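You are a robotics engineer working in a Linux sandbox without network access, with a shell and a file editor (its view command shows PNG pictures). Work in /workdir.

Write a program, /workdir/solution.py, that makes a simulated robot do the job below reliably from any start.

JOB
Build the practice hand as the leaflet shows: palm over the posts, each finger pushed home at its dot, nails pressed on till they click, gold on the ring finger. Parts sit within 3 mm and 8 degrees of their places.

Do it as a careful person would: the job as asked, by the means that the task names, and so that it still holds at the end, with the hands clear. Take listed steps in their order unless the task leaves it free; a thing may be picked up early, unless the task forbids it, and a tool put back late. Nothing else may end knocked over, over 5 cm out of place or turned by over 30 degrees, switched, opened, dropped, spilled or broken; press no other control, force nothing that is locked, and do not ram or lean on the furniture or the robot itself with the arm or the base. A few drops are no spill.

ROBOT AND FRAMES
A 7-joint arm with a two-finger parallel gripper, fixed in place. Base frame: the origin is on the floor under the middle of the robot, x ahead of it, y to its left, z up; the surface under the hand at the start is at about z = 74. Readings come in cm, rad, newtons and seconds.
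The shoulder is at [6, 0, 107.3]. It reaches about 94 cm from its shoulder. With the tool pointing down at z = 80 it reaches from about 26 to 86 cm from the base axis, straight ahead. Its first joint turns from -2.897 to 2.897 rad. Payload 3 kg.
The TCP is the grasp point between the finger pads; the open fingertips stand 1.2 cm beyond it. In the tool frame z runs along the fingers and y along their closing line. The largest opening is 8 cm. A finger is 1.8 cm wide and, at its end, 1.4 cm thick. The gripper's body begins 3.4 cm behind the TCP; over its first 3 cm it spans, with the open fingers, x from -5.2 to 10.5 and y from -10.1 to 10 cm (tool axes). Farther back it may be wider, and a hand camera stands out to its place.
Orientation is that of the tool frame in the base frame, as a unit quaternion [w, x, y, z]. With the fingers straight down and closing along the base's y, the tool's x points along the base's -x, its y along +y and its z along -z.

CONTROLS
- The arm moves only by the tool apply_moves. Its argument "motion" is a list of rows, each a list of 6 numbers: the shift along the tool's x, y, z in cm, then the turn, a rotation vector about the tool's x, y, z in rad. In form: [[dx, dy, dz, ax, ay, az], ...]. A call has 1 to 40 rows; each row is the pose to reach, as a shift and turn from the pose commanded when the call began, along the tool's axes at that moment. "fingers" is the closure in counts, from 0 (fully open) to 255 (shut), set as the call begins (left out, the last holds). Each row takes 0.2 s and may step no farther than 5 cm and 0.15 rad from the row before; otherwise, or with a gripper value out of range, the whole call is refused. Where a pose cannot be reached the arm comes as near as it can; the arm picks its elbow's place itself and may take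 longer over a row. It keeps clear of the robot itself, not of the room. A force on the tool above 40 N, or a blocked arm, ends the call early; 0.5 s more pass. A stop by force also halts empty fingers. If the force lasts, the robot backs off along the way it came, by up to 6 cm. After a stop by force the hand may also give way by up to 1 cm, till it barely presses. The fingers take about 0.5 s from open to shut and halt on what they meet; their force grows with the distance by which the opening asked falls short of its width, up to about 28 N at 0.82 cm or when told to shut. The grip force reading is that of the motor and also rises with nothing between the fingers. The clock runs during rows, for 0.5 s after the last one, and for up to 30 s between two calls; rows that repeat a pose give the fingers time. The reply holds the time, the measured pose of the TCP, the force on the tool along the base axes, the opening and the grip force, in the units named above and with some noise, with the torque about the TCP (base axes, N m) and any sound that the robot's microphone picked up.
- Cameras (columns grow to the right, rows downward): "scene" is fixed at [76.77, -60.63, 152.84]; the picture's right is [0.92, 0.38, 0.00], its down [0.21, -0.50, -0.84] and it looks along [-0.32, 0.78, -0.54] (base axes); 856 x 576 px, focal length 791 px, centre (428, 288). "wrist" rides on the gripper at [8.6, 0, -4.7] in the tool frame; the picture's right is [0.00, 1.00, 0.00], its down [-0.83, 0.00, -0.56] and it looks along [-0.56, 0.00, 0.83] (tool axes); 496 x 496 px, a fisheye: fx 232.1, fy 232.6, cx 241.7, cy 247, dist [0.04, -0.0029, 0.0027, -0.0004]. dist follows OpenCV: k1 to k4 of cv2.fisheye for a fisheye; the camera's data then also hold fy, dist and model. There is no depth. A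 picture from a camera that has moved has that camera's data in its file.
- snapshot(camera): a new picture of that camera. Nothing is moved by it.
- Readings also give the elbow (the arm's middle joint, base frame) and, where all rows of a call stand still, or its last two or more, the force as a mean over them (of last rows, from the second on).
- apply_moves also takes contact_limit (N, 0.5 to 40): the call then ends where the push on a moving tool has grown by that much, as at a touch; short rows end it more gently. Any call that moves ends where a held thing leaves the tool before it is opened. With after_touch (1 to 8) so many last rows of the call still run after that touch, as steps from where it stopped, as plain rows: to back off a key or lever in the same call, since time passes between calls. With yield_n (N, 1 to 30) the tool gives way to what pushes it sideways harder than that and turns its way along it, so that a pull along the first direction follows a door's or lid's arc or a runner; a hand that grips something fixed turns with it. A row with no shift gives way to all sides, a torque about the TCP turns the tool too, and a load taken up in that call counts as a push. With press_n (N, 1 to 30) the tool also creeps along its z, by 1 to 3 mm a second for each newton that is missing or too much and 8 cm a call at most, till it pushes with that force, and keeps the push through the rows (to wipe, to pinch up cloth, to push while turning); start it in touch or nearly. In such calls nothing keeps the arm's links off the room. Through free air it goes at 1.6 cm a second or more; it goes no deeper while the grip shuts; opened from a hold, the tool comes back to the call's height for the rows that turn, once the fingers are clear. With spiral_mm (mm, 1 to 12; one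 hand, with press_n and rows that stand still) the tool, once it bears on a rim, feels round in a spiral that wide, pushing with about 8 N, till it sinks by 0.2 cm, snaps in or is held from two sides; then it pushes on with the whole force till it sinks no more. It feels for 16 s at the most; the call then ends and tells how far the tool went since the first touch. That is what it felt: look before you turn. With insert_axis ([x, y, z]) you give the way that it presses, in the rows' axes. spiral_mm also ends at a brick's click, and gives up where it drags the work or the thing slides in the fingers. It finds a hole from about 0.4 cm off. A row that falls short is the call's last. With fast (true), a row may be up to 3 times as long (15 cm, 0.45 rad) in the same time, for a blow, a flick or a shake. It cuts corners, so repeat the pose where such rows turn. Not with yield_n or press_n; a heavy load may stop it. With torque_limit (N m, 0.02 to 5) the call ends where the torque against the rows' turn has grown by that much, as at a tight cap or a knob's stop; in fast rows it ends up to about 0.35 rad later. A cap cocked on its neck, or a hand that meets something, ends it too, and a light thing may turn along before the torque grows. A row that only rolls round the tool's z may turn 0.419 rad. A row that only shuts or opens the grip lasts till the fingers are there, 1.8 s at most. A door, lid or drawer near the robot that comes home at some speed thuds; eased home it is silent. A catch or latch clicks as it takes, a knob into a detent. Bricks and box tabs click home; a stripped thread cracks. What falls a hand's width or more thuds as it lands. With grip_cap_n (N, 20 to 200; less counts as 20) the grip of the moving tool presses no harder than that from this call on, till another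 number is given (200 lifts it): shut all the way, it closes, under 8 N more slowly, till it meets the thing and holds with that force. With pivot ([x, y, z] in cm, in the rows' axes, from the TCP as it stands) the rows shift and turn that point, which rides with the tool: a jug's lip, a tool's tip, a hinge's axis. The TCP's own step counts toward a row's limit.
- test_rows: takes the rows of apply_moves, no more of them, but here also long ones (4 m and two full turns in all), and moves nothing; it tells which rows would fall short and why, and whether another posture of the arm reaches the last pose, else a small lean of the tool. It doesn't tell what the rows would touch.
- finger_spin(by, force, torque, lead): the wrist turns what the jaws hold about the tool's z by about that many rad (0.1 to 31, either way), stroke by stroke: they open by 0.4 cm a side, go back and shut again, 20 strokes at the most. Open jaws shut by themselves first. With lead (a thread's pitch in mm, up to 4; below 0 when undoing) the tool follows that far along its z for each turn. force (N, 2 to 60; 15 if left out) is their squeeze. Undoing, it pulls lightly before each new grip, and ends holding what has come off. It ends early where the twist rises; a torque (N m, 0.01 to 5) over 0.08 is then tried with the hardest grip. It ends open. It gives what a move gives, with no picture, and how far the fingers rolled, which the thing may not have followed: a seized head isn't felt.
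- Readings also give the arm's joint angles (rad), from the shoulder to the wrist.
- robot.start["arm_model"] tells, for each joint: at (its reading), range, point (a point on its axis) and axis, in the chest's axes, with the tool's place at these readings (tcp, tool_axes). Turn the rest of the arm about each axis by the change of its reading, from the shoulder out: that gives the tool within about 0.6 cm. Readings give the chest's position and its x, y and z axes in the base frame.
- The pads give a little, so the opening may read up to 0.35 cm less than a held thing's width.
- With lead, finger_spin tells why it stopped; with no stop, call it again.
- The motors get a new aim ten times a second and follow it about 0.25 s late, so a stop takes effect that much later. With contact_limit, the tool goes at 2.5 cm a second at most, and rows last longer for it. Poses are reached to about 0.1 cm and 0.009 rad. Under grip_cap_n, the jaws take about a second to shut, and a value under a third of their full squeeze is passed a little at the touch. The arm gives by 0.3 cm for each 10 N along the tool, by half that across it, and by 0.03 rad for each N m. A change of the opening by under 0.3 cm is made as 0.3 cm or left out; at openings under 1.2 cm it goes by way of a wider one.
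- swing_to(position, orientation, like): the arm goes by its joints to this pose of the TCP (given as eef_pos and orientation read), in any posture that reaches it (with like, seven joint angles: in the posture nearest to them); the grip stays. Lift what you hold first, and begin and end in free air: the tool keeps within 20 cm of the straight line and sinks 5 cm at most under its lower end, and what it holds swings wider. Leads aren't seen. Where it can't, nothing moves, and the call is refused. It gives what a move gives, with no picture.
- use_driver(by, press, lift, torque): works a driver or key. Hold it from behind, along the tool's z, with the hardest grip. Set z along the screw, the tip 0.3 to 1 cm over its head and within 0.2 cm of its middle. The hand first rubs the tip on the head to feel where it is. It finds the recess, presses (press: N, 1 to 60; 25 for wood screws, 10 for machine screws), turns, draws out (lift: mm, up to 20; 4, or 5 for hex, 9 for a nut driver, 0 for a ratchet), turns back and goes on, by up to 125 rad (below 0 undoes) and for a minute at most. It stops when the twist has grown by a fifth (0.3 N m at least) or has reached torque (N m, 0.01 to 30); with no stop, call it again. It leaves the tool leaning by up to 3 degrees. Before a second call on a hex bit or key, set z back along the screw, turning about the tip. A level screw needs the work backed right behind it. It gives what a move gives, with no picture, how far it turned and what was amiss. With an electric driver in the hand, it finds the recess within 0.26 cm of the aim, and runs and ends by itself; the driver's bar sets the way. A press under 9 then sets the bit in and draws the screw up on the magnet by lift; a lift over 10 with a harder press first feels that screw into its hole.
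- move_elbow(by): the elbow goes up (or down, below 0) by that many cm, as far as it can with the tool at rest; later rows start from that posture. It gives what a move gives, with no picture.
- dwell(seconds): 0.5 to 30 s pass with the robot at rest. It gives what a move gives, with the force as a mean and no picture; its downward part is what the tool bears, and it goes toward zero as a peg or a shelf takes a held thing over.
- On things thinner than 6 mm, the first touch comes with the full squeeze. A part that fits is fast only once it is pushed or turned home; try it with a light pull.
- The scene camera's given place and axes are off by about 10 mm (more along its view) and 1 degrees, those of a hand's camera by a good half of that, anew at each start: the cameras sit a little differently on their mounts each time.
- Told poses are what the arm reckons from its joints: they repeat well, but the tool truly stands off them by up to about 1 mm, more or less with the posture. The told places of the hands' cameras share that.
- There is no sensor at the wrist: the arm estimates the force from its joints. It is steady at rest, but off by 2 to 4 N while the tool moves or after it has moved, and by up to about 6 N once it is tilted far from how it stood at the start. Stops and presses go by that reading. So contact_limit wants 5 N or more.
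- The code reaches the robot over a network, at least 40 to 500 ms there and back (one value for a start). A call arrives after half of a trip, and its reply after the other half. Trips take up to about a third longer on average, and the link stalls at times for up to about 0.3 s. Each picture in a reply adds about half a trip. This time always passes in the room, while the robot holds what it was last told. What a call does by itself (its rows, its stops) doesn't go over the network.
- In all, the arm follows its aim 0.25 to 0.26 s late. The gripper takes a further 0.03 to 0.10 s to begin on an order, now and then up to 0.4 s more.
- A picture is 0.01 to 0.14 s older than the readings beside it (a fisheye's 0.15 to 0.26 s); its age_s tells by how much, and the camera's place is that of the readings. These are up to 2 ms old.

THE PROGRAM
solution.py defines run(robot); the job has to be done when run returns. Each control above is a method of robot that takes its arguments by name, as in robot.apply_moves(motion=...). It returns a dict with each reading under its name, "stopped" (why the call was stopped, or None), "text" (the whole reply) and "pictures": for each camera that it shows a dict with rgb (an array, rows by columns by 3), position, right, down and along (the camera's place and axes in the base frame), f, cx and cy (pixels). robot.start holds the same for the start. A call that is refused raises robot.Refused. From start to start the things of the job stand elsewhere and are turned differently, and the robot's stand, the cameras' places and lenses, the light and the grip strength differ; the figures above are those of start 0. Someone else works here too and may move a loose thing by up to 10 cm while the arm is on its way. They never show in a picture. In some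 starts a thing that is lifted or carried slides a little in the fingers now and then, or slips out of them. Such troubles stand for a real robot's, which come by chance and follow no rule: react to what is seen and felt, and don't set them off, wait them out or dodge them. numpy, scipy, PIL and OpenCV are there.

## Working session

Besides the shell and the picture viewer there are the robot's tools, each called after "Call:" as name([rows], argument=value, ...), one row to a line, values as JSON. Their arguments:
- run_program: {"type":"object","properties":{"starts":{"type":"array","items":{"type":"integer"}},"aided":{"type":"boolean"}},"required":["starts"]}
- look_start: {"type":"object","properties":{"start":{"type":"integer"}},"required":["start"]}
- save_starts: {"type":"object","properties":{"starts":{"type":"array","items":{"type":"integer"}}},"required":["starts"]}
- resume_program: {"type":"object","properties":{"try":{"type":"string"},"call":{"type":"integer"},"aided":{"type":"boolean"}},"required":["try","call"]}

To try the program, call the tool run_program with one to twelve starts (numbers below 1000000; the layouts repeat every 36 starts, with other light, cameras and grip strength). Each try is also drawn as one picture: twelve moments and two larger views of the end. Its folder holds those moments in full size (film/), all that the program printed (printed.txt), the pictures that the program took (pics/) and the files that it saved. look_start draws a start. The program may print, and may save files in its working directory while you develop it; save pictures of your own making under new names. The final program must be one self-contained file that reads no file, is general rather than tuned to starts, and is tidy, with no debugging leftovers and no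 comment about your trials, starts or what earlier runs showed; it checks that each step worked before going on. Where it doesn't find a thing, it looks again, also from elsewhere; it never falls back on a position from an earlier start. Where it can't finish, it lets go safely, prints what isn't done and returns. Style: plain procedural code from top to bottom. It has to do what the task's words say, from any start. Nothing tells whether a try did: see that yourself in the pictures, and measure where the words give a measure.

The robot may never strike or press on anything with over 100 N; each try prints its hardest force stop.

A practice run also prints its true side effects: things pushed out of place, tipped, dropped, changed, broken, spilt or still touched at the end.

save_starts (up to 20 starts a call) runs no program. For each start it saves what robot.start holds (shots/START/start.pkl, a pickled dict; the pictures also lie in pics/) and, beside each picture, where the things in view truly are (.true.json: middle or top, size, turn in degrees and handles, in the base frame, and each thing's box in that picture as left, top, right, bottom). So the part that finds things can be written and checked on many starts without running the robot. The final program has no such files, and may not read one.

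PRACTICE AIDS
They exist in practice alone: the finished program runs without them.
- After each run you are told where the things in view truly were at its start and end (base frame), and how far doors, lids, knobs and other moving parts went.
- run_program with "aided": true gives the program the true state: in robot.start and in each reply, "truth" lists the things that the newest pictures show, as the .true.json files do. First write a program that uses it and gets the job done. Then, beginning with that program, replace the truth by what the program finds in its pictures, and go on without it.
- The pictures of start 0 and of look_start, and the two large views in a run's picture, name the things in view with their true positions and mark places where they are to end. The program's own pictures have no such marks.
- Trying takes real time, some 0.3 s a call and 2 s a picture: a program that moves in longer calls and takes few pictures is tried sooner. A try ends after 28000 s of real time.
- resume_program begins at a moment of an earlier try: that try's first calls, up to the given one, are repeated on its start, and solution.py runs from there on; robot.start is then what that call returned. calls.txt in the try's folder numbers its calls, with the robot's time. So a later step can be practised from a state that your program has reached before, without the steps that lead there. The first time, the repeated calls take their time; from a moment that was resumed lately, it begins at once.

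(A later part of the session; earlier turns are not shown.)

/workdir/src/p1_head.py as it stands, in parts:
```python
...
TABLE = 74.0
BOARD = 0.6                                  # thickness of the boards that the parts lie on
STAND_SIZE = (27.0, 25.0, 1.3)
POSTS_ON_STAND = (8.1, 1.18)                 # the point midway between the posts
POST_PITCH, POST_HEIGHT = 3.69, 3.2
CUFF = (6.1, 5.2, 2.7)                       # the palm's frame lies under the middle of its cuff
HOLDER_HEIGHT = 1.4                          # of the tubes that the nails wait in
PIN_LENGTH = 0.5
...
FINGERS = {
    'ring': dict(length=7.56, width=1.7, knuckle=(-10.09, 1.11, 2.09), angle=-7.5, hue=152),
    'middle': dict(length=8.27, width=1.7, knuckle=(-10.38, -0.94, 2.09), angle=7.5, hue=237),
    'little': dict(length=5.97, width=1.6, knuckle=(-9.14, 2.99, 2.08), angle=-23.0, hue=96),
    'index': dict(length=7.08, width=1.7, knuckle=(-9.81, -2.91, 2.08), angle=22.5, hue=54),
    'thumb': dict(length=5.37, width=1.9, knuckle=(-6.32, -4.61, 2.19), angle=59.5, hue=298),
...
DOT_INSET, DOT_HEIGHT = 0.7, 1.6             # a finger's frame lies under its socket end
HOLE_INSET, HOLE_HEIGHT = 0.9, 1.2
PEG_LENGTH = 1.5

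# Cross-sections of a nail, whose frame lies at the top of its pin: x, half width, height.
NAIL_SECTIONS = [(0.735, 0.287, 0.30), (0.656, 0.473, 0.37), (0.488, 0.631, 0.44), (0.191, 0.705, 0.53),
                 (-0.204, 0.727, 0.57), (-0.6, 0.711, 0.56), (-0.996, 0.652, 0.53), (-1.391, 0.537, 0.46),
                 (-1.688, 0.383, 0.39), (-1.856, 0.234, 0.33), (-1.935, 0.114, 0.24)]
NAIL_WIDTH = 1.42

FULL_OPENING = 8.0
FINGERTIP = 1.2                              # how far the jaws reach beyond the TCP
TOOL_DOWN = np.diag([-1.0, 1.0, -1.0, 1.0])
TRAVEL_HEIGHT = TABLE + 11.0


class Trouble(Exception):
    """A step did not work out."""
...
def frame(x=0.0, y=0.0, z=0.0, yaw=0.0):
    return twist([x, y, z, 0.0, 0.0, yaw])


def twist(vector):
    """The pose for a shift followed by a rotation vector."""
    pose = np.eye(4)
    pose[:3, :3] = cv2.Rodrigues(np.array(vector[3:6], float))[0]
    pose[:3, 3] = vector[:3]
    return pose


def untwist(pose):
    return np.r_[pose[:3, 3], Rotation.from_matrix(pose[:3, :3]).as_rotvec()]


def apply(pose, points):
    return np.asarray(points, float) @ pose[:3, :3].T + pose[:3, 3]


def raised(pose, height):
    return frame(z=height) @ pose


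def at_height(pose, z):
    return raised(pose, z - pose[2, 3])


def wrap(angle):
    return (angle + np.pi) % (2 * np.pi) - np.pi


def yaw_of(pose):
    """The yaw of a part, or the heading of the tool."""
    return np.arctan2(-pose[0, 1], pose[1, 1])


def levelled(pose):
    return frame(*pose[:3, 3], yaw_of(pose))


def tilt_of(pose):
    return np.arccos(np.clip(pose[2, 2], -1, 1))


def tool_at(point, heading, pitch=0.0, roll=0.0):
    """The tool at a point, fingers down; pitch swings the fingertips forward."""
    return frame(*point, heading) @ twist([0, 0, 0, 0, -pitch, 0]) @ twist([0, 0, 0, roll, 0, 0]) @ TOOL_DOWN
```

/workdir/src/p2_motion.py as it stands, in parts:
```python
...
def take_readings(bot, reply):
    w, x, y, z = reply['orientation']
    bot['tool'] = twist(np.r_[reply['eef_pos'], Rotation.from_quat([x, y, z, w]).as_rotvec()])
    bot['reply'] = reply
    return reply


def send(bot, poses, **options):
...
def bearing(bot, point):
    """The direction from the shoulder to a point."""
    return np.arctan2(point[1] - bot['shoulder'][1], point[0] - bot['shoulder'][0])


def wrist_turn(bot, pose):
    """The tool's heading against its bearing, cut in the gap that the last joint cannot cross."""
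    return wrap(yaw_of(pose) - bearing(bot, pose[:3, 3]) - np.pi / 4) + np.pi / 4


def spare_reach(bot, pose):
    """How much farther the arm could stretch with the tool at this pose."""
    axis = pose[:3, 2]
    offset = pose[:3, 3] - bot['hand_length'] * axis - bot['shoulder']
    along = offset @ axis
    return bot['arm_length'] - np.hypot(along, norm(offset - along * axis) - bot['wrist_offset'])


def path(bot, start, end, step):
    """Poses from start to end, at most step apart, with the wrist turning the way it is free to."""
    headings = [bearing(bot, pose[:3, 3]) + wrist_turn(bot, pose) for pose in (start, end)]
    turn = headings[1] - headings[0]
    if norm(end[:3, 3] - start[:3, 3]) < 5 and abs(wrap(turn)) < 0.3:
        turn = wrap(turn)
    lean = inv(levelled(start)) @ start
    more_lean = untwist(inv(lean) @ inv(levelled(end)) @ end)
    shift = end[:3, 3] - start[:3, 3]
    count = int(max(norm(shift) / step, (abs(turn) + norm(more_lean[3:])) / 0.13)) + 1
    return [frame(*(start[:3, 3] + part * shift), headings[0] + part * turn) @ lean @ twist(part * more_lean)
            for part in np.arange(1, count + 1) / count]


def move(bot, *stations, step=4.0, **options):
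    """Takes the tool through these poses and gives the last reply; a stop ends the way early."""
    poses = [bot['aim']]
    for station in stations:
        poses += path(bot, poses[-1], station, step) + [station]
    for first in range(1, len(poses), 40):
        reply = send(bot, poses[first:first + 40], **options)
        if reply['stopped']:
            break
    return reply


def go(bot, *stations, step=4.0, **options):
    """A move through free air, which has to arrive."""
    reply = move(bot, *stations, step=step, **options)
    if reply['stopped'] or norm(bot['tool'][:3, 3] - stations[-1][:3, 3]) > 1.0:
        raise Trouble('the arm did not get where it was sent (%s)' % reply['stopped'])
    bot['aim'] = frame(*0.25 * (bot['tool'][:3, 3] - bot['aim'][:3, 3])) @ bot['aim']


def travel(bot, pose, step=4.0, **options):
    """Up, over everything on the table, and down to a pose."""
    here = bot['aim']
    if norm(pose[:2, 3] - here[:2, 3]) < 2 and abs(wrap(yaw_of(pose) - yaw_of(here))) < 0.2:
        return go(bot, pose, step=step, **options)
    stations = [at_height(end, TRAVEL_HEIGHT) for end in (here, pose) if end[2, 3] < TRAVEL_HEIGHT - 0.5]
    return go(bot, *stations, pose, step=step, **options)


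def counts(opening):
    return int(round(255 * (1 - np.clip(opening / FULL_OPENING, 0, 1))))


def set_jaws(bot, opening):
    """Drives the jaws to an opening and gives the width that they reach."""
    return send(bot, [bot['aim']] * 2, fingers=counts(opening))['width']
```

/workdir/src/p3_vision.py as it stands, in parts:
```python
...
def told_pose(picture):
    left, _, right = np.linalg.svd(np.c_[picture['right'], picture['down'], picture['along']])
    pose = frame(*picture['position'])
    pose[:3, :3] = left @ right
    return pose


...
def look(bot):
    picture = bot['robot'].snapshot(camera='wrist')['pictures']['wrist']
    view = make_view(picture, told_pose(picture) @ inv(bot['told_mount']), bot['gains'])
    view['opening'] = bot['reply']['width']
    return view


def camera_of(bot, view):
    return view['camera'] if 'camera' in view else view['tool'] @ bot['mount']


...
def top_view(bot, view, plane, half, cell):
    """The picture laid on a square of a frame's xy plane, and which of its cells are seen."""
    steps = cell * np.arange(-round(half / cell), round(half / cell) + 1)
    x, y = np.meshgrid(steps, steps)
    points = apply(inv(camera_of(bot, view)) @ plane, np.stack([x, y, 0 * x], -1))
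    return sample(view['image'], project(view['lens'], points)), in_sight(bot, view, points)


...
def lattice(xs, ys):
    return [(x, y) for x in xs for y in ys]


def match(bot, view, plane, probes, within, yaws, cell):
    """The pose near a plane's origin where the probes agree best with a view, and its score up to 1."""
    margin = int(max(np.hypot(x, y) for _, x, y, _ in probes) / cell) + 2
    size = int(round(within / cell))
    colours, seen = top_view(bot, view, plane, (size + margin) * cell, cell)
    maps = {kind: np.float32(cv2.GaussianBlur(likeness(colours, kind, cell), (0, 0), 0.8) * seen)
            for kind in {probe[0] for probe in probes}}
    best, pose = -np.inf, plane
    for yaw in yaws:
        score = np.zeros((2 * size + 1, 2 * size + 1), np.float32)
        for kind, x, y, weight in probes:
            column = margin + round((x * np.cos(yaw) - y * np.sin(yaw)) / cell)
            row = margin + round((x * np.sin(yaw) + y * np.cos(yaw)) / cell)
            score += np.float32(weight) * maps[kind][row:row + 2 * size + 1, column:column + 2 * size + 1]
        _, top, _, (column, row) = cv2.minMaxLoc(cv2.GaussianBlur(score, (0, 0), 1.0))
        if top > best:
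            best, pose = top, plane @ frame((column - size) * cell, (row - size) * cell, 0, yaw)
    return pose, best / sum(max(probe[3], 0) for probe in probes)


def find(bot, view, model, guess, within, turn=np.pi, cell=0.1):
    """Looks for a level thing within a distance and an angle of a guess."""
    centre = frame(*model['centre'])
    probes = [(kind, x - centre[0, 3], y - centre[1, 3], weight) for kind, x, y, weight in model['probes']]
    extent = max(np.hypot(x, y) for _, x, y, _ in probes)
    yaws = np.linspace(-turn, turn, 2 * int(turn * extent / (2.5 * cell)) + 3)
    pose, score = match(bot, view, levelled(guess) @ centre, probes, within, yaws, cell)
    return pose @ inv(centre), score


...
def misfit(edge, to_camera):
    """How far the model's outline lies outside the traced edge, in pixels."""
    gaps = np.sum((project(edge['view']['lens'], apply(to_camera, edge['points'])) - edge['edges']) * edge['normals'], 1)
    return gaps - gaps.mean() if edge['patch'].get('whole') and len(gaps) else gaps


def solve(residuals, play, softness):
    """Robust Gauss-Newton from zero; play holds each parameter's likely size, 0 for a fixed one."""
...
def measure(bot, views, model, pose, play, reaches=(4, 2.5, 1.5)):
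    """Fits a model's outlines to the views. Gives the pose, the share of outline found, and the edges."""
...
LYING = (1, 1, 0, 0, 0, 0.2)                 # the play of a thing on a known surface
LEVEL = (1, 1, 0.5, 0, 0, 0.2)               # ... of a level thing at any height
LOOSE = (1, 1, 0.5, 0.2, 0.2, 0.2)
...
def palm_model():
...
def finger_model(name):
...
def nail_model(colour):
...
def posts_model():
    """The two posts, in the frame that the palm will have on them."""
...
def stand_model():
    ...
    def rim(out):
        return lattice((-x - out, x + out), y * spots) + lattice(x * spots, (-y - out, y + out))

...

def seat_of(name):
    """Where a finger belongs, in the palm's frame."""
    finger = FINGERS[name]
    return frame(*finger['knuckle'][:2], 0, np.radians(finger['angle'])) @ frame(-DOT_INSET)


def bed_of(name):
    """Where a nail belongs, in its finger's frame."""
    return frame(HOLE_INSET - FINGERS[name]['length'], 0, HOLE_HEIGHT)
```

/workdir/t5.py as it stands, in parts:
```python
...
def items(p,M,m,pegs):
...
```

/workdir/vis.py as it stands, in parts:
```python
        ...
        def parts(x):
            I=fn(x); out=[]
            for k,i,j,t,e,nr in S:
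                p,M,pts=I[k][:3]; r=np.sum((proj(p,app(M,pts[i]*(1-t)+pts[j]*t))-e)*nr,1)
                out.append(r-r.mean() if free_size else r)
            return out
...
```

```bash
cd /workdir && python3 - <<'E'
s=open('src/p1_head.py').read()
s=s.replace('''FULL_OPENING = 8.0
FINGERTIP = 1.2                              # how far the jaws reach beyond the TCP
TOOL_DOWN = np.diag([-1.0, 1.0, -1.0, 1.0])
TRAVEL_HEIGHT = TABLE + 11.0
''','''NAIL_PROUD = 0.2                             # how high a nail rests in its hole before it clicks

# The room kept free for the leaflet, in the stand's frame: its foot, its lean, its two ends.
LEAFLET_FOOT, LEAFLET_LEAN, LEAFLET_ENDS = 14.0, 0.5, (-21.0, 32.0)

FULL_OPENING = 8.0
FINGERTIP = 1.2                              # how far the jaws reach beyond the TCP
GRIPPER = np.array([(x, y, -3.4) for x in (-5.2, 5.2) for y in (-10.1, -5, 0, 5, 10.1)]
                   + [(10.5, -2.5, -3.4), (10.5, 2.5, -3.4), (0, -2.5, FINGERTIP), (0, 2.5, FINGERTIP)])
TOOL_DOWN = np.diag([-1.0, 1.0, -1.0, 1.0])
WRIST_RANGE = np.radians((-108, 198))        # of the tool's heading against its bearing
TRAVEL_HEIGHT = TABLE + 7.6                  # of the TCP; what it holds then clears the posts
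''')
open('src/p1_head.py','w').write(s)

s=open('src/p2_motion.py').read()
s=s.replace('''    bot['reply'] = reply
    return reply
''','''    bot['reply'] = reply
    bot['clicks'] += any(word in str(reply.get('heard')) for word in ('snap', 'click'))
    return reply
''')
a=s.index('def path('); 
s=s[:a]+'''def room_to_leaflet(bot, pose):
    """The gap between the gripper and the room that is kept for the leaflet."""
    if 'stand' not in bot:
        return np.inf
    x, y, z = apply(inv(bot['stand']) @ pose, GRIPPER).T
    in_front = LEAFLET_FOOT + LEAFLET_LEAN * (z + STAND_SIZE[2]) - x
    return np.max([in_front, LEAFLET_ENDS[0] - y, y - LEAFLET_ENDS[1]], axis=0).min()


def usable(bot, pose):
    return (spare_reach(bot, pose) > 0.7 and WRIST_RANGE[0] < wrist_turn(bot, pose) < WRIST_RANGE[1]
            and norm(pose[:2, 3]) > 30 and room_to_leaflet(bot, pose) > 0.3)


'''+s[a:]
a=s.index('def travel('); b=s.index('def counts(')
s=s[:a]+'''def travel(bot, pose, step=4.0, **options):
    """Up, over everything on the table and around the leaflet, and down to a pose."""
    here = bot['aim']
    if norm(pose[:2, 3] - here[:2, 3]) < 1 and abs(wrap(yaw_of(pose) - yaw_of(here))) < 0.1:
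        return go(bot, pose, step=step, **options)
    first, last = (at_height(end, max(end[2, 3], TRAVEL_HEIGHT)) for end in (here, pose))
    stations = [first, last]
    if min(room_to_leaflet(bot, passed) for passed in path(bot, first, last, 2.0)) < 0.3:
        for end in (first, last):
            excess = max(0.0, apply(inv(bot['stand']), end[:3, 3])[0] - (LEAFLET_FOOT - 8.0))
            stations.insert(-1, frame(*-excess * bot['stand'][:3, 0]) @ end)
    return go(bot, *stations, pose, step=step, **options)


def feel(bot, pose, force, step=0.08):
    """Creeps to a pose, call by call. Tells whether it ended early, at that much force or at a click."""
    start, clicks = bot['aim'], bot['clicks']
    way = pose[:3, 3] - start[:3, 3]
    idle = np.array(bot['reply']['force'])
    for passed in path(bot, start, pose, 1.4 * step):
        reply = move(bot, passed, step=step)
        print('      feel', (bot['tool'][:3, 3] - pose[:3, 3]).round(2), (reply['force'] - idle).round(1))  #D
        if reply['stopped'] or bot['clicks'] > clicks or (idle - reply['force']) @ way > force * norm(way):
            return True
    return False


def nudge(bot, pose, force, step):
    """A slow move that ends at a touch. Gives how far the tool stays short of the pose."""
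    way = pose[:3, 3] - bot['aim'][:3, 3]
    way /= norm(way) + 1e-9
    for _ in range(3):
        idle = np.array(bot['reply']['force'])
        reply = move(bot, pose, step=step, contact_limit=force)
        if not reply['stopped'] or (idle - reply['force']) @ way > 0.4 * force or 'contact' not in reply['stopped']:
            break
    return (pose[:3, 3] - bot['tool'][:3, 3]) @ way


'''+s[b:]
s=s.replace('''    for station in stations:
        poses += path(bot, poses[-1], station, step) + [station]
''','''    for station in stations:
        if len(poses) == 1 or not np.allclose(station, poses[-1], atol=1e-3):
            poses += path(bot, poses[-1], station, step) + [station]
''')
open('src/p2_motion.py','w').write(s)

s=open('src/p3_vision.py').read()
s=s.replace('''def match(bot, view, plane, probes, within, yaws, cell):
    """The pose near a plane's origin where the probes agree best with a view, and its score up to 1."""
''','''def match(bot, view, plane, probes, within, yaws, cell, allowed):
    """The pose near a plane's origin where the probes agree best with a view, and its score up to 1."""
''')
s=s.replace('''    best, pose = -np.inf, plane
''','''    x, y = np.meshgrid(*[cell * np.arange(-size, size + 1)] * 2)
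    mask = np.uint8(allowed(apply(plane, np.stack([x, y, 0 * x], -1)))) if allowed else None
    best, pose = 0.0, plane
''')
s=s.replace("cv2.minMaxLoc(cv2.GaussianBlur(score, (0, 0), 1.0))","cv2.minMaxLoc(cv2.GaussianBlur(score, (0, 0), 1.0), mask)")
s=s.replace("def find(bot, view, model, guess, within, turn=np.pi, cell=0.1):","def find(bot, view, model, guess, within, turn=np.pi, cell=0.1, allowed=None):")
s=s.replace("probes, within, yaws, cell)\n    return","probes, within, yaws, cell, allowed)\n    return")
s=s.replace('''    return frame(*finger['knuckle'][:2], 0, np.radians(finger['angle'])) @ frame(-DOT_INSET)''','''    return frame(*finger['knuckle'][:2], 0, np.radians(finger['angle'])) @ frame(-KNUCKLE_INSET)''')
s=s.replace('''def seat_of(name):''','''def model_of(name):
    if name == 'palm':
        return palm_model()
    return finger_model(name) if name in FINGERS else nail_model(name.split()[0])


def seat_of(name):''')
open('src/p3_vision.py','w').write(s)
s=open('src/p1_head.py').read()
s=s.replace("PEG_LENGTH = 1.5\n","KNUCKLE_INSET, PEG_LENGTH = 0.78, 1.5        # from a dot on the palm to its peg's root, and on\n")
s=s.replace("NAIL_WIDTH = 1.42\n","NAILS = {'red nail 1': 'thumb', 'red nail 2': 'index', 'red nail 3': 'middle', 'gold nail': 'ring', 'red nail 4': 'little'}\n")
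open('src/p1_head.py','w').write(s)
E
cat > src/p4_setup.py <<'E'
# ---------------------------------------------------------------- looking around

def viewpoint(bot, point, heading, distance, slant=0.1, roll=0.0):
    """A tool pose whose camera sees a point from a distance and a slant, or as nearly so as the arm can."""
    sight = frame(yaw=heading) @ twist([0, 0, 0, roll, 0, 0])
    eye = np.asarray(point) - distance * apply(sight, [np.sin(slant), 0, -np.cos(slant)])
    towards = np.array([np.cos(bearing(bot, point)), np.sin(bearing(bot, point)), 0.0])
    for pull in range(0, 40):
        for pitch in np.radians(np.arange(0, 41, 5)) + min(slant - 0.35, 0):
            pose = tool_at((0, 0, 0), heading, pitch, roll)
            pose[:3, 3] = eye - pull * towards - pose[:3, :3] @ bot['told_mount'][:3, 3]
            pose = raised(pose, max(0.0, TABLE + 5.5 - apply(pose, GRIPPER)[:, 2].min()))
            if usable(bot, pose) and spare_reach(bot, pose) > 1.5:
                return pose
    raise Trouble('there is no place to look from')


def look_at(bot, point, distance, slant=0.1, roll=0.0, heading=None):
    heading = bearing(bot, point) if heading is None else heading
    travel(bot, viewpoint(bot, point, heading, distance, slant, roll), fingers=0)
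    return look(bot)


def surface_under(bot, point):
    x, y, _ = apply(inv(bot['stand']), point)
    on_stand = abs(x) < STAND_SIZE[0] / 2 and abs(y) < STAND_SIZE[1] / 2
    return TABLE + (STAND_SIZE[2] if on_stand else BOARD)


def resting_at(bot, name, point):
    """A guess for a part that lies loose at a point."""
    height = TABLE + BOARD + HOLDER_HEIGHT - 0.3 if name in NAILS else surface_under(bot, point)
    return frame(point[0], point[1], height)


def open_ground(bot, name):
    """Tells where a part may be: not on the leaflet, not out of reach, not where its like is known to be."""
    taken = [apply(pose, model_of(other)['centre']) for other, pose in bot['parts'].items()
             if other != name and other.split()[0] == name.split()[0]]

    def allowed(points):
        x, y, _ = np.moveaxis(apply(inv(bot['stand']), points), -1, 0)
        free = (x < LEAFLET_FOOT + 1) | (y < LEAFLET_ENDS[0]) | (y > LEAFLET_ENDS[1])
        for point in taken:
            free &= norm(points[..., :2] - point[:2], axis=-1) > 1.3
        return free & (norm(points[..., :2] - bot['shoulder'][:2], axis=-1) < 98)

    return allowed


def search(bot, names, near=None):
    """Looks over the table, beginning near a point, until it has a rough pose for each of these parts."""
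    places = [(0, -28), (0, 32), (-4, 0), (2, 18), (-18, -20), (-18, 24), (-22, 0), (-6, -46), (-8, 48), (14, -34), (14, 42)]
    spots = [apply(bot['stand'], (x, y, 0)) for x, y in places]
    scores = dict.fromkeys(names, 0.3)
    for name in names:
        bot['parts'].pop(name, None)
    for spot in spots if near is None else [near] + spots:
        wanted = [name for name in names if scores[name] < 0.55]
        if not wanted:
            break
        view = look_at(bot, spot, 22)
        for name in wanted:
            model = model_of(name)
            guess = resting_at(bot, name, spot) @ frame(*-np.array(model['centre']) * (1, 1, 0))
            pose, score = find(bot, view, model, guess, 17, allowed=open_ground(bot, name))
            print('   search', name, round(score, 2), pp(pose))  #D
            if score > scores[name]:
                scores[name], bot['parts'][name] = score, pose


def crossing(bot, views, model, poses):
    """The pose at the height where two views agree about the middle of a thing."""
    points = [apply(pose, model['centre']) for pose in poses]
    rays = [point - camera_of(bot, view)[:3, 3] for point, view in zip(points, views)]
    slopes = [ray / ray[2] for ray in rays]
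    spreading = slopes[0] - slopes[1]
    rise = np.clip((points[1] - points[0]) @ spreading / (spreading @ spreading + 1e-3), -2.5, 2.5)
    return frame(*0.5 * (points[1] - points[0] + rise * (slopes[0] + slopes[1]))) @ poses[0]


def inspect(bot, name, guess):
    """Measures a part near a guess, from two sides. Gives its pose and the views, or None twice."""
    model = model_of(name)
    middle = apply(guess, model['centre'])
    views, poses = [], []
    for roll in (-0.3, 0.3):
        views.append(look_at(bot, middle, 17 if name == 'palm' else 13, 0.2, roll))
        pose, score = find(bot, views[-1], model, guess, 3, allowed=open_ground(bot, name))
        print('   inspect', name, round(score, 2), pp(pose))  #D
        if score < 0.3:
            return None, None
        poses.append(pose)
    play = (1, 1, 0.5, 0, 0.2, 0.2) if name in FINGERS else LOOSE
    pose, share, _ = measure(bot, views, model, crossing(bot, views, model, poses), play, (5, 3, 2, 1.5))
    if tilt_of(pose) < (0.15 if name in NAILS else 0.04):
        pose, share, _ = measure(bot, views, model, levelled(pose), LEVEL, (2.5, 1.5))
    print('   inspected', name, round(share, 2), pp(pose), versus(name, pose))  #D
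    return (pose, views) if share > 0.55 else (None, None)


def locate(bot, name):
    """Measures a part where it was last known to be, and searches for it if it is not there."""
    near = None
    for _ in range(3):
        if name in bot['parts']:
            pose, views = inspect(bot, name, bot['parts'][name])
            if views:
                bot['parts'][name], bot['views'][name] = pose, views
                return pose
            near = apply(bot['parts'][name], model_of(name)['centre'])
        search(bot, [name], near)
    raise Trouble('the %s is not to be found' % name)


# ---------------------------------------------------------------- getting ready

def connect(robot):
    """The program's state: the last readings, the arm's measures, the camera's mount and the parts' poses."""
    start, arm = robot.start, robot.start['arm_model']
    shoulder, elbow, wrist = (np.array(arm['point'][k]) for k in (1, 3, 5))
    axis = np.array(arm['tool_axes'][2])
    hand = np.array(arm['tcp']) - wrist
    bot = dict(robot=robot, gains=np.ones(3), clicks=0, parts={}, views={}, clicked=set(),
               shoulder=shoulder + start['chest position'], arm_length=norm(elbow - shoulder) + norm(wrist - elbow),
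               hand_length=abs(hand @ axis), wrist_offset=norm(np.cross(hand, axis)))
    take_readings(bot, start)
    bot['told_mount'] = inv(bot['tool']) @ told_pose(start['pictures']['wrist'])
    bot['mount'], bot['aim'] = bot['told_mount'], bot['tool']
    return bot


def white_balance(bot, view, plane):
    """Makes the table top grey in this view and in all later ones; it is the commonest colour around."""
    colours, seen = top_view(bot, view, plane, 40, 0.5)
    light = colours[seen].mean(1)
    typical = np.median(colours[seen][light > 0.7 * np.percentile(light, 70)], axis=0)
    view['image'] *= typical.mean() / typical
    bot['gains'] = bot['gains'] * typical.mean() / typical


def find_stand(bot):
    """Looks for the stand from high up, turning farther and farther to both sides."""
    def glance(direction):
        ahead = frame(*bot['shoulder'][:2], 0, direction)
        go(bot, raised(bot['aim'], max(0.0, TABLE + 33 - bot['aim'][2, 3])),
           ahead @ tool_at((42, 0, TABLE + 33), 0), fingers=0)
        view, guess = look(bot), ahead @ frame(58, 0, TABLE + STAND_SIZE[2])
        bot['gains'], gains = bot['gains'], bot['gains']
        white_balance(bot, view, guess)
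        pose, score = find(bot, view, stand_model(), guess, 45, np.pi / 4, 0.5)
        print('stand', round(score, 2), pp(pose), versus('stand', pose))  #D
        return pose, score

    first = bearing(bot, bot['tool'][:3, 3])
    for turn in (0, -0.7, -1.4, -0.35, 0.7, 1.4):
        pose, score = glance(np.clip(first + turn, -1.9, 1.9))
        if score > 0.4:
            pose, score = glance(bearing(bot, pose[:3, 3]))
            if score > 0.55:
                bot['stand'] = pose
                return
    raise Trouble('the stand is not to be found')


def calibrate(bot):
    """Finds how the camera really sits on the hand, from views of the palm from many sides."""
    model = palm_model()
    palm = locate(bot, 'palm')
    middle = apply(palm, model['centre'])
    traced = []
    for turn, distance, slant, roll in [(0, 16, 10, 20), (0, 16, 10, -20), (0, 16, -8, 0), (0, 17, 25, 0),
                                        (-60, 16, 20, 0), (0, 22, 35, 0), (60, 16, 20, 0), (120, 17, 20, 0)]:
        view = look_at(bot, middle, distance, np.radians(slant), np.radians(roll), bearing(bot, middle) + np.radians(turn))
        pose, score = find(bot, view, model, palm, 2.5, 0.15)
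        pose, share, edges = measure(bot, [view], model, pose, LOOSE, (6, 4, 2.5, 1.5))
        print('calib', turn, round(score, 2), round(share, 2), pp(pose))  #D
        if score > 0.4 and share > 0.55:
            traced.append(edges)
    if len(traced) < 5:
        raise Trouble('the palm was not seen well enough to calibrate the camera')

    def misfits(values):
        mount, pose = bot['told_mount'] @ twist(values[:6]), palm @ twist(values[6:])
        return [np.concatenate([misfit(edge, inv(edge['view']['tool'] @ mount) @ pose) for edge in edges]) for edges in traced]

    play = [0.5] * 3 + [0.012] * 3 + [2, 2, 1, 0.1, 0.1, 0.2]
    values = solve(lambda values: np.concatenate(misfits(values)), play, 20.0)
    values += solve(lambda more: np.concatenate(misfits(values + more)), play, 1.0)
    print('mount', values[:6].round(4), 'rms', [round(np.median(np.abs(gaps)), 2) for gaps in misfits(values)])  #D
    if max(np.median(np.abs(gaps)) for gaps in misfits(values)) > 0.8:
        raise Trouble('the views of the palm do not agree')
    bot['mount'], bot['parts']['palm'] = bot['told_mount'] @ twist(values[:6]), palm @ twist(values[6:])


E
sed -i "/bot\['gains'\], gains = /d" src/p4_setup.py
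cat > src/p5_handling.py <<'E'
# ---------------------------------------------------------------- taking hold and putting down

def grips_for(name):
    """The ways to hold a part: what each costs, by how much it turns the part, and the tool in the part's frame."""
    for backwards, degrees in lattice((0, 1), range(-39, 16, 3)):
        heading, pitch = np.pi * backwards, np.radians(degrees)
        lean = np.sin(pitch) * (-1 if backwards else 1)
        cost = abs(degrees) / 10 + 2 * backwards
        if name == 'palm':
            if degrees > -30:
                yield cost + 3 * backwards, 0.0, tool_at((0.3, 0, 2.3), heading, pitch)
        elif name in FINGERS:
            length = FINGERS[name]['length']
            for x, roll in lattice((-0.3 - length / 2, 2.0 - length, -1.8), (0.0, -0.2, 0.2)):
                tip = (x, 0, 0.35 + 0.8 * abs(lean) + 0.5 * abs(roll))
                yield (cost + 0.5 * abs(x + 0.3 + length / 2) + 15 * abs(roll), 0.0,
                       tool_at(tip, heading, pitch, roll) @ frame(z=-FINGERTIP))
        else:
            tip = (-0.2 + lean, 0, -0.17 + 0.6 * abs(lean))
            for turn in np.radians(np.arange(-30, 31, 5)):
                yield cost + 7 * abs(turn), turn, tool_at(tip, heading, pitch) @ frame(z=-FINGERTIP)


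def plan(bot, name, targets):
    """The handiest grip that serves both where the part is and at one of the targets, the first preferred."""
    best = None
    for cost, turn, grip in sorted(grips_for(name), key=lambda way: way[0]):
        if best and cost > best[0]:
            break
        start = bot['parts'][name] @ frame(yaw=turn) @ grip
        for rank, target in enumerate(targets):
            if usable(bot, start) and usable(bot, target @ grip):
                spare = min(spare_reach(bot, start), spare_reach(bot, target @ grip))
                total = cost + 10 * rank + 2 * max(0.0, 2.5 - spare)
                if not best or total < best[0]:
                    best = total, turn, grip, rank
    if not best:
        raise Trouble('the %s cannot be reached' % name)
    print('   plan', name, 'cost %.1f turn %.0f' % (best[0], np.degrees(best[1])), pp(best[2]), best[3])  #D
    return best[1:]


def confirm(bot, name):
    """A last look at a part from above its grip. Refines its pose, or reports that it has moved."""
    model, known, view = model_of(name), bot['parts'][name], look(bot)
    pose, share, _ = measure(bot, [view], model, known, LYING)
    shift = norm(apply(pose, model['centre']) - apply(known, model['centre']))
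    print('   confirm', name, round(share, 2), pp(inv(known) @ pose))  #D
    if share < 0.45 or shift > 0.4:
        raise Trouble('the %s is not where it was' % name)
    bot['parts'][name] = measure(bot, bot['views'][name] + [view], model, known, LEVEL, (2.5, 1.5))[0]
    return bot['parts'][name]


def pick(bot, name, grip, turn=0.0):
    """Shuts the jaws on a part that has just been located. Gives its pose in the tool's frame."""
    if name == 'palm':
        opening, width, hover = FULL_OPENING, CUFF[1], 5.0
    elif name in FINGERS:
        opening, width, hover = 2.9, FINGERS[name]['width'] - 0.2, 2.4
    else:
        opening, width, hover = 3.0, 1.25, 2.0
    travel(bot, raised(bot['parts'][name] @ frame(yaw=turn) @ grip, hover), fingers=counts(opening))
    pose = confirm(bot, name) @ frame(yaw=turn)
    if nudge(bot, pose @ grip, 8, 0.4) > 0.25:
        raise Trouble('the jaws met something on the way down to the %s' % name)
    reached = set_jaws(bot, 0)
    print('   gripped', name, reached, pp(inv(pose @ grip) @ bot['tool'] @ TOOL_DOWN))  #D
    if abs(reached - width) > 0.35:
        raise Trouble('the jaws did not get the %s' % name)
    landing = (inv(pose) @ bot['tool'])[:3, 3] - grip[:3, 3]
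    bot['holding'] = name
    return inv(frame(landing[0], 0, landing[2]) @ grip)


def carry(bot, name, held, pose):
    """Brings the part in the jaws to a pose, and makes sure that it came along."""
    width = bot['reply']['width']
    try:
        travel(bot, pose @ inv(held), step=3.0)
    finally:
        bot['parts'][name] = at_height(bot['tool'] @ held, resting_at(bot, name, bot['tool'][:3, 3])[2, 3])
    if bot['reply']['width'] < 0.6 * width:
        raise Trouble('the %s slipped out of the jaws' % name)


def in_hand(bot, name, held, play):
    """Measures how a part sits in the jaws now."""
    view = look(bot)
    pose, share, _ = measure(bot, [view], model_of(name), view['tool'] @ held, play, (8, 5, 3, 2, 1.5))
    print('   in hand', name, round(share, 2), pp(inv(view['tool'] @ held) @ pose))  #D
    return inv(view['tool']) @ pose if share > 0.5 else held


def let_go(bot, clearance=0.8):
    """Opens the jaws just enough and lifts them clear."""
    bot['holding'] = None
    set_jaws(bot, bot['reply']['width'] + clearance)
    go(bot, raised(bot['tool'], 3.0), step=1.0)


def set_down(bot, name, held, pose):
    """Lowers the part from above a pose until it rests, and lets go."""
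    if nudge(bot, raised(pose, 0.45) @ inv(held), 6, 0.25) < 0.15:
        nudge(bot, raised(pose, -0.15) @ inv(held), 5, 0.08)
    bot['parts'][name] = pose
    print('   set down', name, pp(inv(pose) @ bot['tool'] @ held))  #D
    let_go(bot)


def get_clear(bot):
    """After any trouble: puts down what the jaws still hold, where they are, and lifts them."""
    bot['aim'] = bot['tool']
    if bot.get('holding') and bot['reply']['width'] > 0.6:
        nudge(bot, at_height(bot['tool'], TABLE + FINGERTIP), 5, 0.15)
    bot['holding'] = None
    if bot['reply']['grasp_force'] > 5:
        set_jaws(bot, bot['reply']['width'] + 0.8)
    move(bot, raised(bot['tool'], max(1.0, TRAVEL_HEIGHT + 1 - bot['tool'][2, 3])), step=1.5)


def insist(bot, step, *arguments, tries=6):
    """Repeats a step until it tells that its work is done."""
    reason = 'it did not stay in place'
    for _ in range(tries):
        try:
            if step(bot, *arguments) is not False:
                return
        except Trouble as trouble:
            reason = str(trouble)
            print('Trying again:', reason)
            get_clear(bot)
    raise Trouble(reason)


E
cat > src/p6_steps.py <<'E'
# ---------------------------------------------------------------- the steps; each gives True once it sees its work done

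def offset(pose, place):
    """How far a pose is from a place: along it, across it, above it, and the turn."""
    return np.r_[(inv(place) @ pose)[:3, 3], yaw_of(inv(place) @ pose)]


def locate_posts(bot):
    """Where the palm belongs, from three views of the posts."""
    model = posts_model()
    for _ in range(2):
        guess = bot['stand'] @ frame(*POSTS_ON_STAND)
        views = []
        for x, y in ((-1, -5), (-1, 5), (-2, 0)):
            travel(bot, guess @ tool_at((x, y, 7), 0), fingers=0)
            views.append(look(bot))
        pose, score = find(bot, views[0], model, guess, 2.5, 0.12)
        pose, share, _ = measure(bot, views, model, pose, LYING, (8, 5, 3, 2))
        print('posts', round(score, 2), round(share, 2), pp(pose), versus('stand', pose @ inv(frame(*POSTS_ON_STAND))))  #D
        if score > 0.25 and share > 0.5:
            bot['stand'] = pose @ inv(frame(*POSTS_ON_STAND))
            return pose
        find_stand(bot)
    raise Trouble('the posts are not to be found')


def mount_palm(bot):
    palm = locate(bot, 'palm')
    along, across, above, turn = offset(palm, bot['stand'] @ frame(*POSTS_ON_STAND))
    if np.hypot(along, across) < 0.5 and abs(above) < 0.25 and abs(turn) < 0.1 and tilt_of(palm) < 0.04:
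        return True
    posts = locate_posts(bot)
    targets = [posts, posts @ frame(-9.0)]
    _, grip, rank = plan(bot, 'palm', targets)
    held = pick(bot, 'palm', grip)
    carry(bot, 'palm', held, raised(targets[rank], POST_HEIGHT + 1.0))
    if rank:
        set_down(bot, 'palm', held, targets[rank])
        return False
    for x, y in ((0, 0), (0, 0), (0.25, 0), (-0.25, 0), (0, 0.25), (0, -0.25)):
        held = in_hand(bot, 'palm', held, LOOSE)
        place = posts @ frame(x, y)
        go(bot, raised(place, POST_HEIGHT + 0.4) @ inv(held), step=0.5)
        if nudge(bot, raised(place, 1.0) @ inv(held), 8, 0.15) < 0.4:
            set_down(bot, 'palm', held, place)
            return False
        go(bot, raised(place, POST_HEIGHT + 1.0) @ inv(held), step=0.5)
    carry(bot, 'palm', held, raised(targets[1], POST_HEIGHT + 1.0))
    set_down(bot, 'palm', held, targets[1])
    raise Trouble('the palm does not go over the posts')


def survey_hand(bot, name, guess):
    """Measures the palm on its posts, and a finger that should be near a pose in the palm's frame (or gives None)."""
    palm = bot['parts']['palm']
    middle = apply(palm @ guess, (-0.35 * FINGERS[name]['length'], 0, 1.5))
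    heading = yaw_of(palm @ seat_of(name))
    views = [look_at(bot, middle, 12, 0.15, roll, heading) for roll in (-0.25, 0.25)]
    pose, score = find(bot, views[0], palm_model(), palm, 1.5, 0.1)
    palm, share, _ = measure(bot, views, palm_model(), pose, LEVEL)
    print('   hand', round(score, 2), round(share, 2), pp(palm), versus('palm', palm))  #D
    if score < 0.3 or share < 0.45:
        palm = locate(bot, 'palm')
        bot['stand'] = levelled(palm) @ inv(frame(*POSTS_ON_STAND))
        raise Trouble('the hand is not where it was')
    bot['parts']['palm'] = palm
    pose, score = find(bot, views[0], finger_model(name), palm @ guess, 2.0, 0.3)
    pose, share, _ = measure(bot, views, finger_model(name), pose, LEVEL)
    print('   finger', name, round(score, 2), round(share, 2), pp(inv(palm @ seat_of(name)) @ pose))  #D
    if score < 0.3 or share < 0.5:
        return None
    bot['parts'][name], bot['views'][name] = pose, views
    return pose


def is_home(bot, name):
    along, across, above, turn = offset(bot['parts'][name], bot['parts']['palm'] @ seat_of(name))
    return abs(along) < 0.13 and abs(across) < 0.2 and abs(above) < 0.25 and abs(turn) < 0.06


def before_peg(bot, name):
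    """Whether a finger lies lined up in front of its peg, or part of the way on it."""
    along, across, above, turn = offset(bot['parts'][name], bot['parts']['palm'] @ seat_of(name))
    return -4.5 < along < 0.4 and abs(across) < 0.8 and abs(above) < 0.3 and abs(turn) < 0.2


def push_home(bot, name):
    """Takes a finger near its tip, where the jaws clear its neighbours, and slides it onto its peg."""
    seat = bot['parts']['palm'] @ seat_of(name)
    along = offset(bot['parts'][name], seat)[0]
    held = pick(bot, name, tool_at((1.5 - FINGERS[name]['length'], 0, 1.45), 0))
    if along < -PEG_LENGTH - 0.1:
        go(bot, seat @ frame(-PEG_LENGTH - 0.4, 0, 0.03) @ inv(held), step=0.4)
    short = nudge(bot, seat @ frame(0.15, 0, 0.03) @ inv(held), 6, 0.1)
    print('   pushed', name, round(short, 2), pp(inv(seat) @ bot['tool'] @ held), bot['reply']['force'])  #D
    if short > 0.6:
        go(bot, seat @ frame(-PEG_LENGTH - 1.0, 0, 0.03) @ inv(held), step=0.3)
    bot['parts'][name] = levelled(bot['tool'] @ held)
    bot['aim'] = bot['tool']
    let_go(bot, 0.6)


def mount_finger(bot, name):
    if name in bot['parts'] and before_peg(bot, name):
        if survey_hand(bot, name, inv(bot['parts']['palm']) @ bot['parts'][name]) is not None:
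            if is_home(bot, name):
                return True
            if before_peg(bot, name):
                push_home(bot, name)
                return False
    locate(bot, name)
    targets = [bot['parts']['palm'] @ seat_of(name) @ frame(-PEG_LENGTH - 1.5),
               bot['stand'] @ frame(-2.5, -8.5), bot['stand'] @ frame(-2.5, -9.5, 0, -0.4)]
    _, grip, rank = plan(bot, name, targets)
    held = pick(bot, name, grip)
    carry(bot, name, held, raised(targets[rank], 2.2))
    set_down(bot, name, in_hand(bot, name, held, LYING), targets[rank])
    return False


def nail_on(bot, name, bed):
    """The pose of a nail that lies on its fingertip, or None."""
    model = model_of(name)
    views = [look_at(bot, apply(bed, model['centre']), 10, 0.25, roll, yaw_of(bed)) for roll in (-0.3, 0.3)]
    pose, score = find(bot, views[0], model, bed, 0.6, 0.5)
    pose, share, _ = measure(bot, views, model, pose, LEVEL)
    print('   nail on', name, round(score, 2), round(share, 2), pp(inv(bed) @ pose))  #D
    if score < 0.3 or share < 0.5:
        return None
    bot['parts'][name], bot['views'][name] = pose, views
    return pose


def press(bot, name, bed):
    """Presses a nail that sits in its hole with the shut jaws until it clicks."""
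    over = bed @ tool_at((-0.1, 0, FINGERTIP + NAIL_SECTIONS[4][2]), 0)
    travel(bot, raised(over, 1.5), fingers=255)
    go(bot, raised(over, 0.55), step=0.4)
    clicks = bot['clicks']
    feel(bot, raised(over, -1.2), 30)
    go(bot, raised(over, 2.5), step=0.5)
    if bot['clicks'] > clicks:
        bot['clicked'].add(name)


def seat_pin(bot, name, held, bed):
    """Lowers a nail till its pin is in the hole, trying around the aim if it meets the rim."""
    ring = [(radius * np.cos(angle), radius * np.sin(angle)) for radius, count in ((0.17, 6), (0.34, 10))
            for angle in 2 * np.pi * np.arange(count) / count]
    for x, y in [(0, 0)] + ring:
        place = bed @ frame(x, y)
        go(bot, raised(place, PIN_LENGTH + 0.3) @ inv(held), step=0.3)
        feel(bot, raised(place, 0.0) @ inv(held), 5)
        height = offset(bot['tool'] @ held, bed)[2]
        print('   pin', round(x, 2), round(y, 2), pp(inv(bed) @ bot['tool'] @ held))  #D
        if height < 0.5 * (PIN_LENGTH + NAIL_PROUD):
            return
        go(bot, raised(place, PIN_LENGTH + 0.3) @ inv(held), step=0.3)
    raise Trouble('the pin of the %s does not find its hole' % name)


def mount_nail(bot, name):
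    finger = NAILS[name]
    bed = bot['parts'][finger] @ bed_of(finger)
    if name in bot['parts'] and norm(bot['parts'][name][:2, 3] - bed[:2, 3]) < 1.0 and nail_on(bot, name, bed) is not None:
        if name in bot['clicked']:
            return True
        press(bot, name, bed)
        return False
    if survey_hand(bot, finger, seat_of(finger)) is None:
        raise Trouble('the %s finger is not on the hand' % finger)
    bed = bot['parts'][finger] @ bed_of(finger)
    locate(bot, name)
    turn, grip, _ = plan(bot, name, [bed])
    held = pick(bot, name, grip, turn)
    go(bot, raised(bot['aim'], PIN_LENGTH + 0.5), step=0.3)
    in_hand(bot, name, held, (1, 0, 0.5, 0, 0.2, 0))  #D
    carry(bot, name, held, raised(bed, 2.0))
    in_hand(bot, name, held, (1, 0, 0.5, 0, 0.2, 0))  #D
    clicks = bot['clicks']
    seat_pin(bot, name, held, bed)
    if bot['clicks'] > clicks:
        bot['clicked'].add(name)
    bot['parts'][name] = bed
    bot['aim'] = bot['tool']
    let_go(bot)
    return False


def sort_nails(bot):
    """Hands out the red nails by their distance, since the farthest needs the grip that suits the little finger."""
    names = [name for name in NAILS if name.startswith('red') and name in bot['parts']]
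    poses = sorted((bot['parts'][name] for name in names), key=lambda pose: norm(pose[:2, 3] - bot['shoulder'][:2]))
    bot['parts'].update(zip(names, poses))


def run(robot):
    robot = Spy(robot)  #D
    bot = connect(robot)
    steps = [('the palm', mount_palm, ())]
    steps += [('the %s finger' % name, mount_finger, (name,)) for name in FINGERS]
    steps += [('the nail of the %s finger' % finger, mount_nail, (name,)) for name, finger in NAILS.items()]
    try:
        insist(bot, find_stand, tries=2)
        insist(bot, calibrate, tries=3)
        search(bot, list(NAILS))
        sort_nails(bot)
        search(bot, list(FINGERS), apply(bot['stand'], (0, 32, 0)))
        while steps:
            print('=====', steps[0][0], robot.n, bot['reply']['time'])  #D
            keep(bot, robot.n)  #D
            insist(bot, steps[0][1], *steps[0][2], tries=9)
            steps.pop(0)
    except Trouble as trouble:
        print('Stopped because %s. Not done: %s.' % (trouble, ', '.join(step[0] for step in steps)))
    else:
        print('The hand is built.')
    move(bot, at_height(bot['aim'], TABLE + 20), fingers=0)
    summary(robot)  #D
E
cat > src/dev.py <<'E'
# ---- dev helpers
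import pickle, time
np.set_printoptions(precision=3,suppress=True,linewidth=200)
TR={}
def upd(r):
    for t in r.get('truth') or []:
        TR[t['name'].replace('practice ','').replace(' finger','') if 'nail' not in t['name'] else 'nail%.0f_%.0f'%tuple(t['centre'][:2])]=t
def tpose(name):
    t=TR[name]; F=frame(*t['centre'][:2],t['foot_top_z'][0],np.radians(t['yaw']+90))
    if name=='palm': return F@frame(4.75,1.2)
    if name=='stand': return F@frame(z=1.3)
    if name in FINGERS: return F@frame(FINGERS[name]['length']/2)
    return F@frame(.6,0,.5)
def versus(name,pose):
    if name in NAILS:
        ks=[k for k in TR if k.startswith('nail')]
        if not ks: return ''
        name=min(ks,key=lambda k:norm(np.array(TR[k]['centre'])-pose[:3,3]))
    return 'err '+pp(inv(tpose(name))@pose) if name in TR else ''
def pp(T):
    lean=np.degrees(untwist(inv(levelled(T))@T@(TOOL_DOWN if T[2,2]<0 else np.eye(4)))[3:5])
    return '(%.2f %.2f %.2f | %.1f%s)'%(*T[:3,3],np.degrees(yaw_of(T)),' lean %.1f %.1f'%tuple(lean) if norm(lean)>.05 else '')
class Spy:
    def __init__(s,robot): s.r=robot; s.start=robot.start; s.Refused=robot.Refused; s.n=0; s.pics=0; s.events=[]; s.t0=time.time(); upd(robot.start)
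    def __getattr__(s,k):
        f=getattr(s.r,k)
        def g(**kw):
            r=f(**kw); s.n+=1; upd(r); s.pics+=k=='snapshot'; s.t=r.get('time')
            if k=='apply_moves' and (r['stopped'] or 'heard' in r):
                print('      #%d'%s.n,{a:b for a,b in kw.items() if a!='motion'},r['eef_pos'],'F',r['force'],'w',r['width'],r['stopped'],r.get('heard',''))
            return r
        return g
def keep(bot,n):
    pickle.dump({k:v for k,v in bot.items() if k not in('robot','views')},open('state_%d.pkl'%n,'wb'))
def summary(robot):
    print('calls',robot.n,'pics',robot.pics,'sim',robot.t,'real',round(time.time()-robot.t0))
def resumed(robot,state):
    robot=Spy(robot); bot=pickle.load(open(state,'rb')); bot['robot']=robot; bot['views']={}
    take_readings(bot,robot.start); bot['aim']=bot['tool']
    return robot,bot
E
cat > build.sh <<'E'
#!/bin/bash
cd /workdir
if [ "$1" = final ]; then cat src/p[0-9]*.py | grep -v '#D$' > solution.py; else cat src/p[0-9]*.py src/dev.py "$@" > solution.py; fi
python3 -c "import solution"
E
./build.sh; grep -n "stopped" runs/00[6-9]*/printed.txt | cut -c1-260 | head
```

```text
runs/006_start24/printed.txt:12:{'stopped': None, 'text': 'would fall short: row 2 (row 2: the arm is stretched; short by 14.4 cm and 0.0 rad; no clear posture reaches the last pose from here)', 'would fall short': 'row 2 (row 2: the arm is stretched; short by
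runs/006_start24/printed.txt:43:  #43 {'contact_limit': 8} [47.2, 48.62, 77.46] F [-0.4, 0.0, 1.7] w 5.18 23.7 stopped in row 15: the force on the tool passed its limit at 40 N (the readings are from after the stop); the commanded pose is now the measured one 
runs/006_start24/printed.txt:50:  #51 {'contact_limit': 5} [34.3, 42.19, 76.49] F [0.7, -2.4, 1.7] w 0.0 19.1 stopped in row 22: the force on the tool changed by as much as was asked; the commanded pose now lies on the row's line, as far along as the tool got 
runs/009_start24/printed.txt:6:  #13 {'contact_limit': 5} [33.01, 36.94, 76.79] F [0.9, 0.2, 2.7] w 1.49 24.2 stopped in row 9: the force on the tool changed by as much a []
```

```bash
cd /workdir && sed -i "s/or 'contact' not in reply\['stopped'\]/or 'was asked' not in reply['stopped']/" src/p2_motion.py && ./build.sh
```

```text
(no output)
```

Call:
run_program(starts=[24], aided=true)

```text
start 24: the program ran to its end; ended at 375 s after 211 calls; force stops 0; side effects: none; picture: runs/012_start24/film.png
truly, at the start (base frame, cm): practice stand middle [42.1, 41.6, 76.2], turned -44.0 degrees; practice palm middle [59.1, 23.0, 75.9], turned -49.0 degrees; practice ring finger middle [14.8, 66.8, 75.4], turned -54.0 degrees; practice thumb middle [17.3, 63.0, 75.4], turned -61.0 degrees; practice middle finger middle [19.6, 59.5, 75.4], turned -57.0 degrees; practice little finger middle [21.9, 56.0, 75.4], turned -52.0 degrees; practice index finger middle [24.4, 52.2, 75.4], turned -59.0 degrees; practice nail middle [59.8, 10.4, 76.0], turned -49.0 degrees; practice nail middle [62.5, 12.8, 76.0], turned -49.0 degrees; practice nail middle [65.2, 15.1, 76.0], turned -49.0 degrees; practice nail middle [68.0, 17.5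, 76.0], turned -49.0 degrees; practice nail middle [70.7, 19.9, 76.0], turned -49.0 degrees; finger board middle [19.6, 59.5, 74.3], turned -57.0 degrees; practice hand leaflet middle [57.3, 63.0, 87.3], turned -46.0 degrees
truly, at the end (base frame, cm): practice stand middle [37.4, 39.1, 76.2], turned -43.0 degrees; practice palm middle [39.9, 41.5, 76.6], turned -42.0 degrees; practice ring finger middle [31.2, 36.0, 76.1], turned -46.0 degrees; practice thumb middle [17.3, 63.0, 75.4], turned -61.0 degrees; practice middle finger middle [26.9, 41.9, 76.1], turned -43.0 degrees; practice little finger middle [21.9, 56.0, 75.4], turned -52.0 degrees; practice index finger middle [24.4, 52.2, 75.4], turned -59.0 degrees; practice nail middle [59.8, 10.4, 76.0], turned -49.0 degrees; practice nail middle [62.5, 12.8, 76.0], turned -49.0 degrees; practice nail middle [65.2, 15.1, 76.0], turned -49.0 degrees; practice nail middle [68.0, 17.5, 76.0], turned -49.0 degrees; practice nail middle [70.7, 19.9, 76.0], turned -49.0 degrees; finger board middle [19.6, 59.5, 74.3], turned -57.0 degrees; practice hand leaflet middle [57.3, 63.0, 87.3], turned -46.0 degrees; palm board middle [60.9, 20.9, 75.0], turned -49.0 degrees
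 middle
   inspect middle 0.56 (36.65 37.95 75.94 | 15.5)
   inspect middle 0.55 (36.64 37.96 75.94 | 23.9)
   inspected middle 0.64 (36.72 37.84 75.81 | 15.1 lean 0.0 -4.2) err (-0.41 -9.95 0.51 | -31.9 lean 0.0 -4.2)
   plan middle cost 0.0 turn 0 (-4.43 0.00 1.55 | -0.0) 0
   confirm middle 0.55 (0.09 -0.01 0.00 | -2.1)
      #197 {'contact_limit': 8} [32.32, 36.59, 77.99] F [0.8, -1.2, 2.5] w 2.86 stopped in row 6: the force on the tool changed by as much as was asked; the commanded pose now lies on the row's line, as far along as the tool got 
      #198 {'contact_limit': 8} [32.32, 36.72, 78.0] F [1.6, -1.2, 2.0] w 2.88 stopped in row 3: the force on the tool changed by as much as was asked; the commanded pose now lies on the row's line, as far along as the tool got 
      #199 {'contact_limit': 8} [32.34, 36.67, 78.01] F [1.9, -0.5, 1.6] w 2.88 stopped in row 2: the force on the tool changed by as much as was asked; the commanded pose now lies on the row's line, as far along as the tool got 
Trying again: the jaws met something on the way down to the middle
   inspect middle 0.55 (36.71 37.85 75.86 | 15.4)
   inspect middle 0.53 (36.64 37.94 75.86 | 23.8)
   inspected middle 0.65 (36.70 37.81 75.85 | 15.0 lean 0.0 -4.2) err (-0.44 -9.95 0.55 | -32.0 lean 0.0 -4.2)
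   plan middle cost 0.0 turn 0 (-4.43 0.00 1.55 | -0.0) 0
   confirm middle 0.64 (-0.08 0.02 -0.00 | -1.9)
      #207 {'contact_limit': 8} [32.32, 36.57, 78.05] F [-0.9, -1.2, 2.2] w 2.93 stopped in row 6: the force on the tool changed by as much as was asked; the commanded pose now lies on the row's line, as far along as the tool got 
      #208 {'contact_limit': 8} [32.31, 36.6, 78.01] F [-0.8, -1.5, 1.3] w 2.93 stopped in row 3: the force on the tool changed by as much as was asked; the commanded pose now lies on the row's line, as far along as the tool got 
      #209 {'contact_limit': 8} [32.26, 36.68, 78.02] F [-0.9, -0.8, 2.1] w 2.93 stopped in row 3: the force on the tool changed by as much as was asked; the commanded pose now lies on the row's line, as far along as the tool got 
Trying again: the jaws met something on the way down to the middle
Stopped because the jaws met something on the way down to the middle. Not done: the middle finger, the little finger, the index finger, the thumb finger, the nail of the thumb finger, the nail of the index finger, the nail of the middle finger, the nail of the ring finger, the nail of the little finger.
calls 211 pics 76 sim 375.3 real 502
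```

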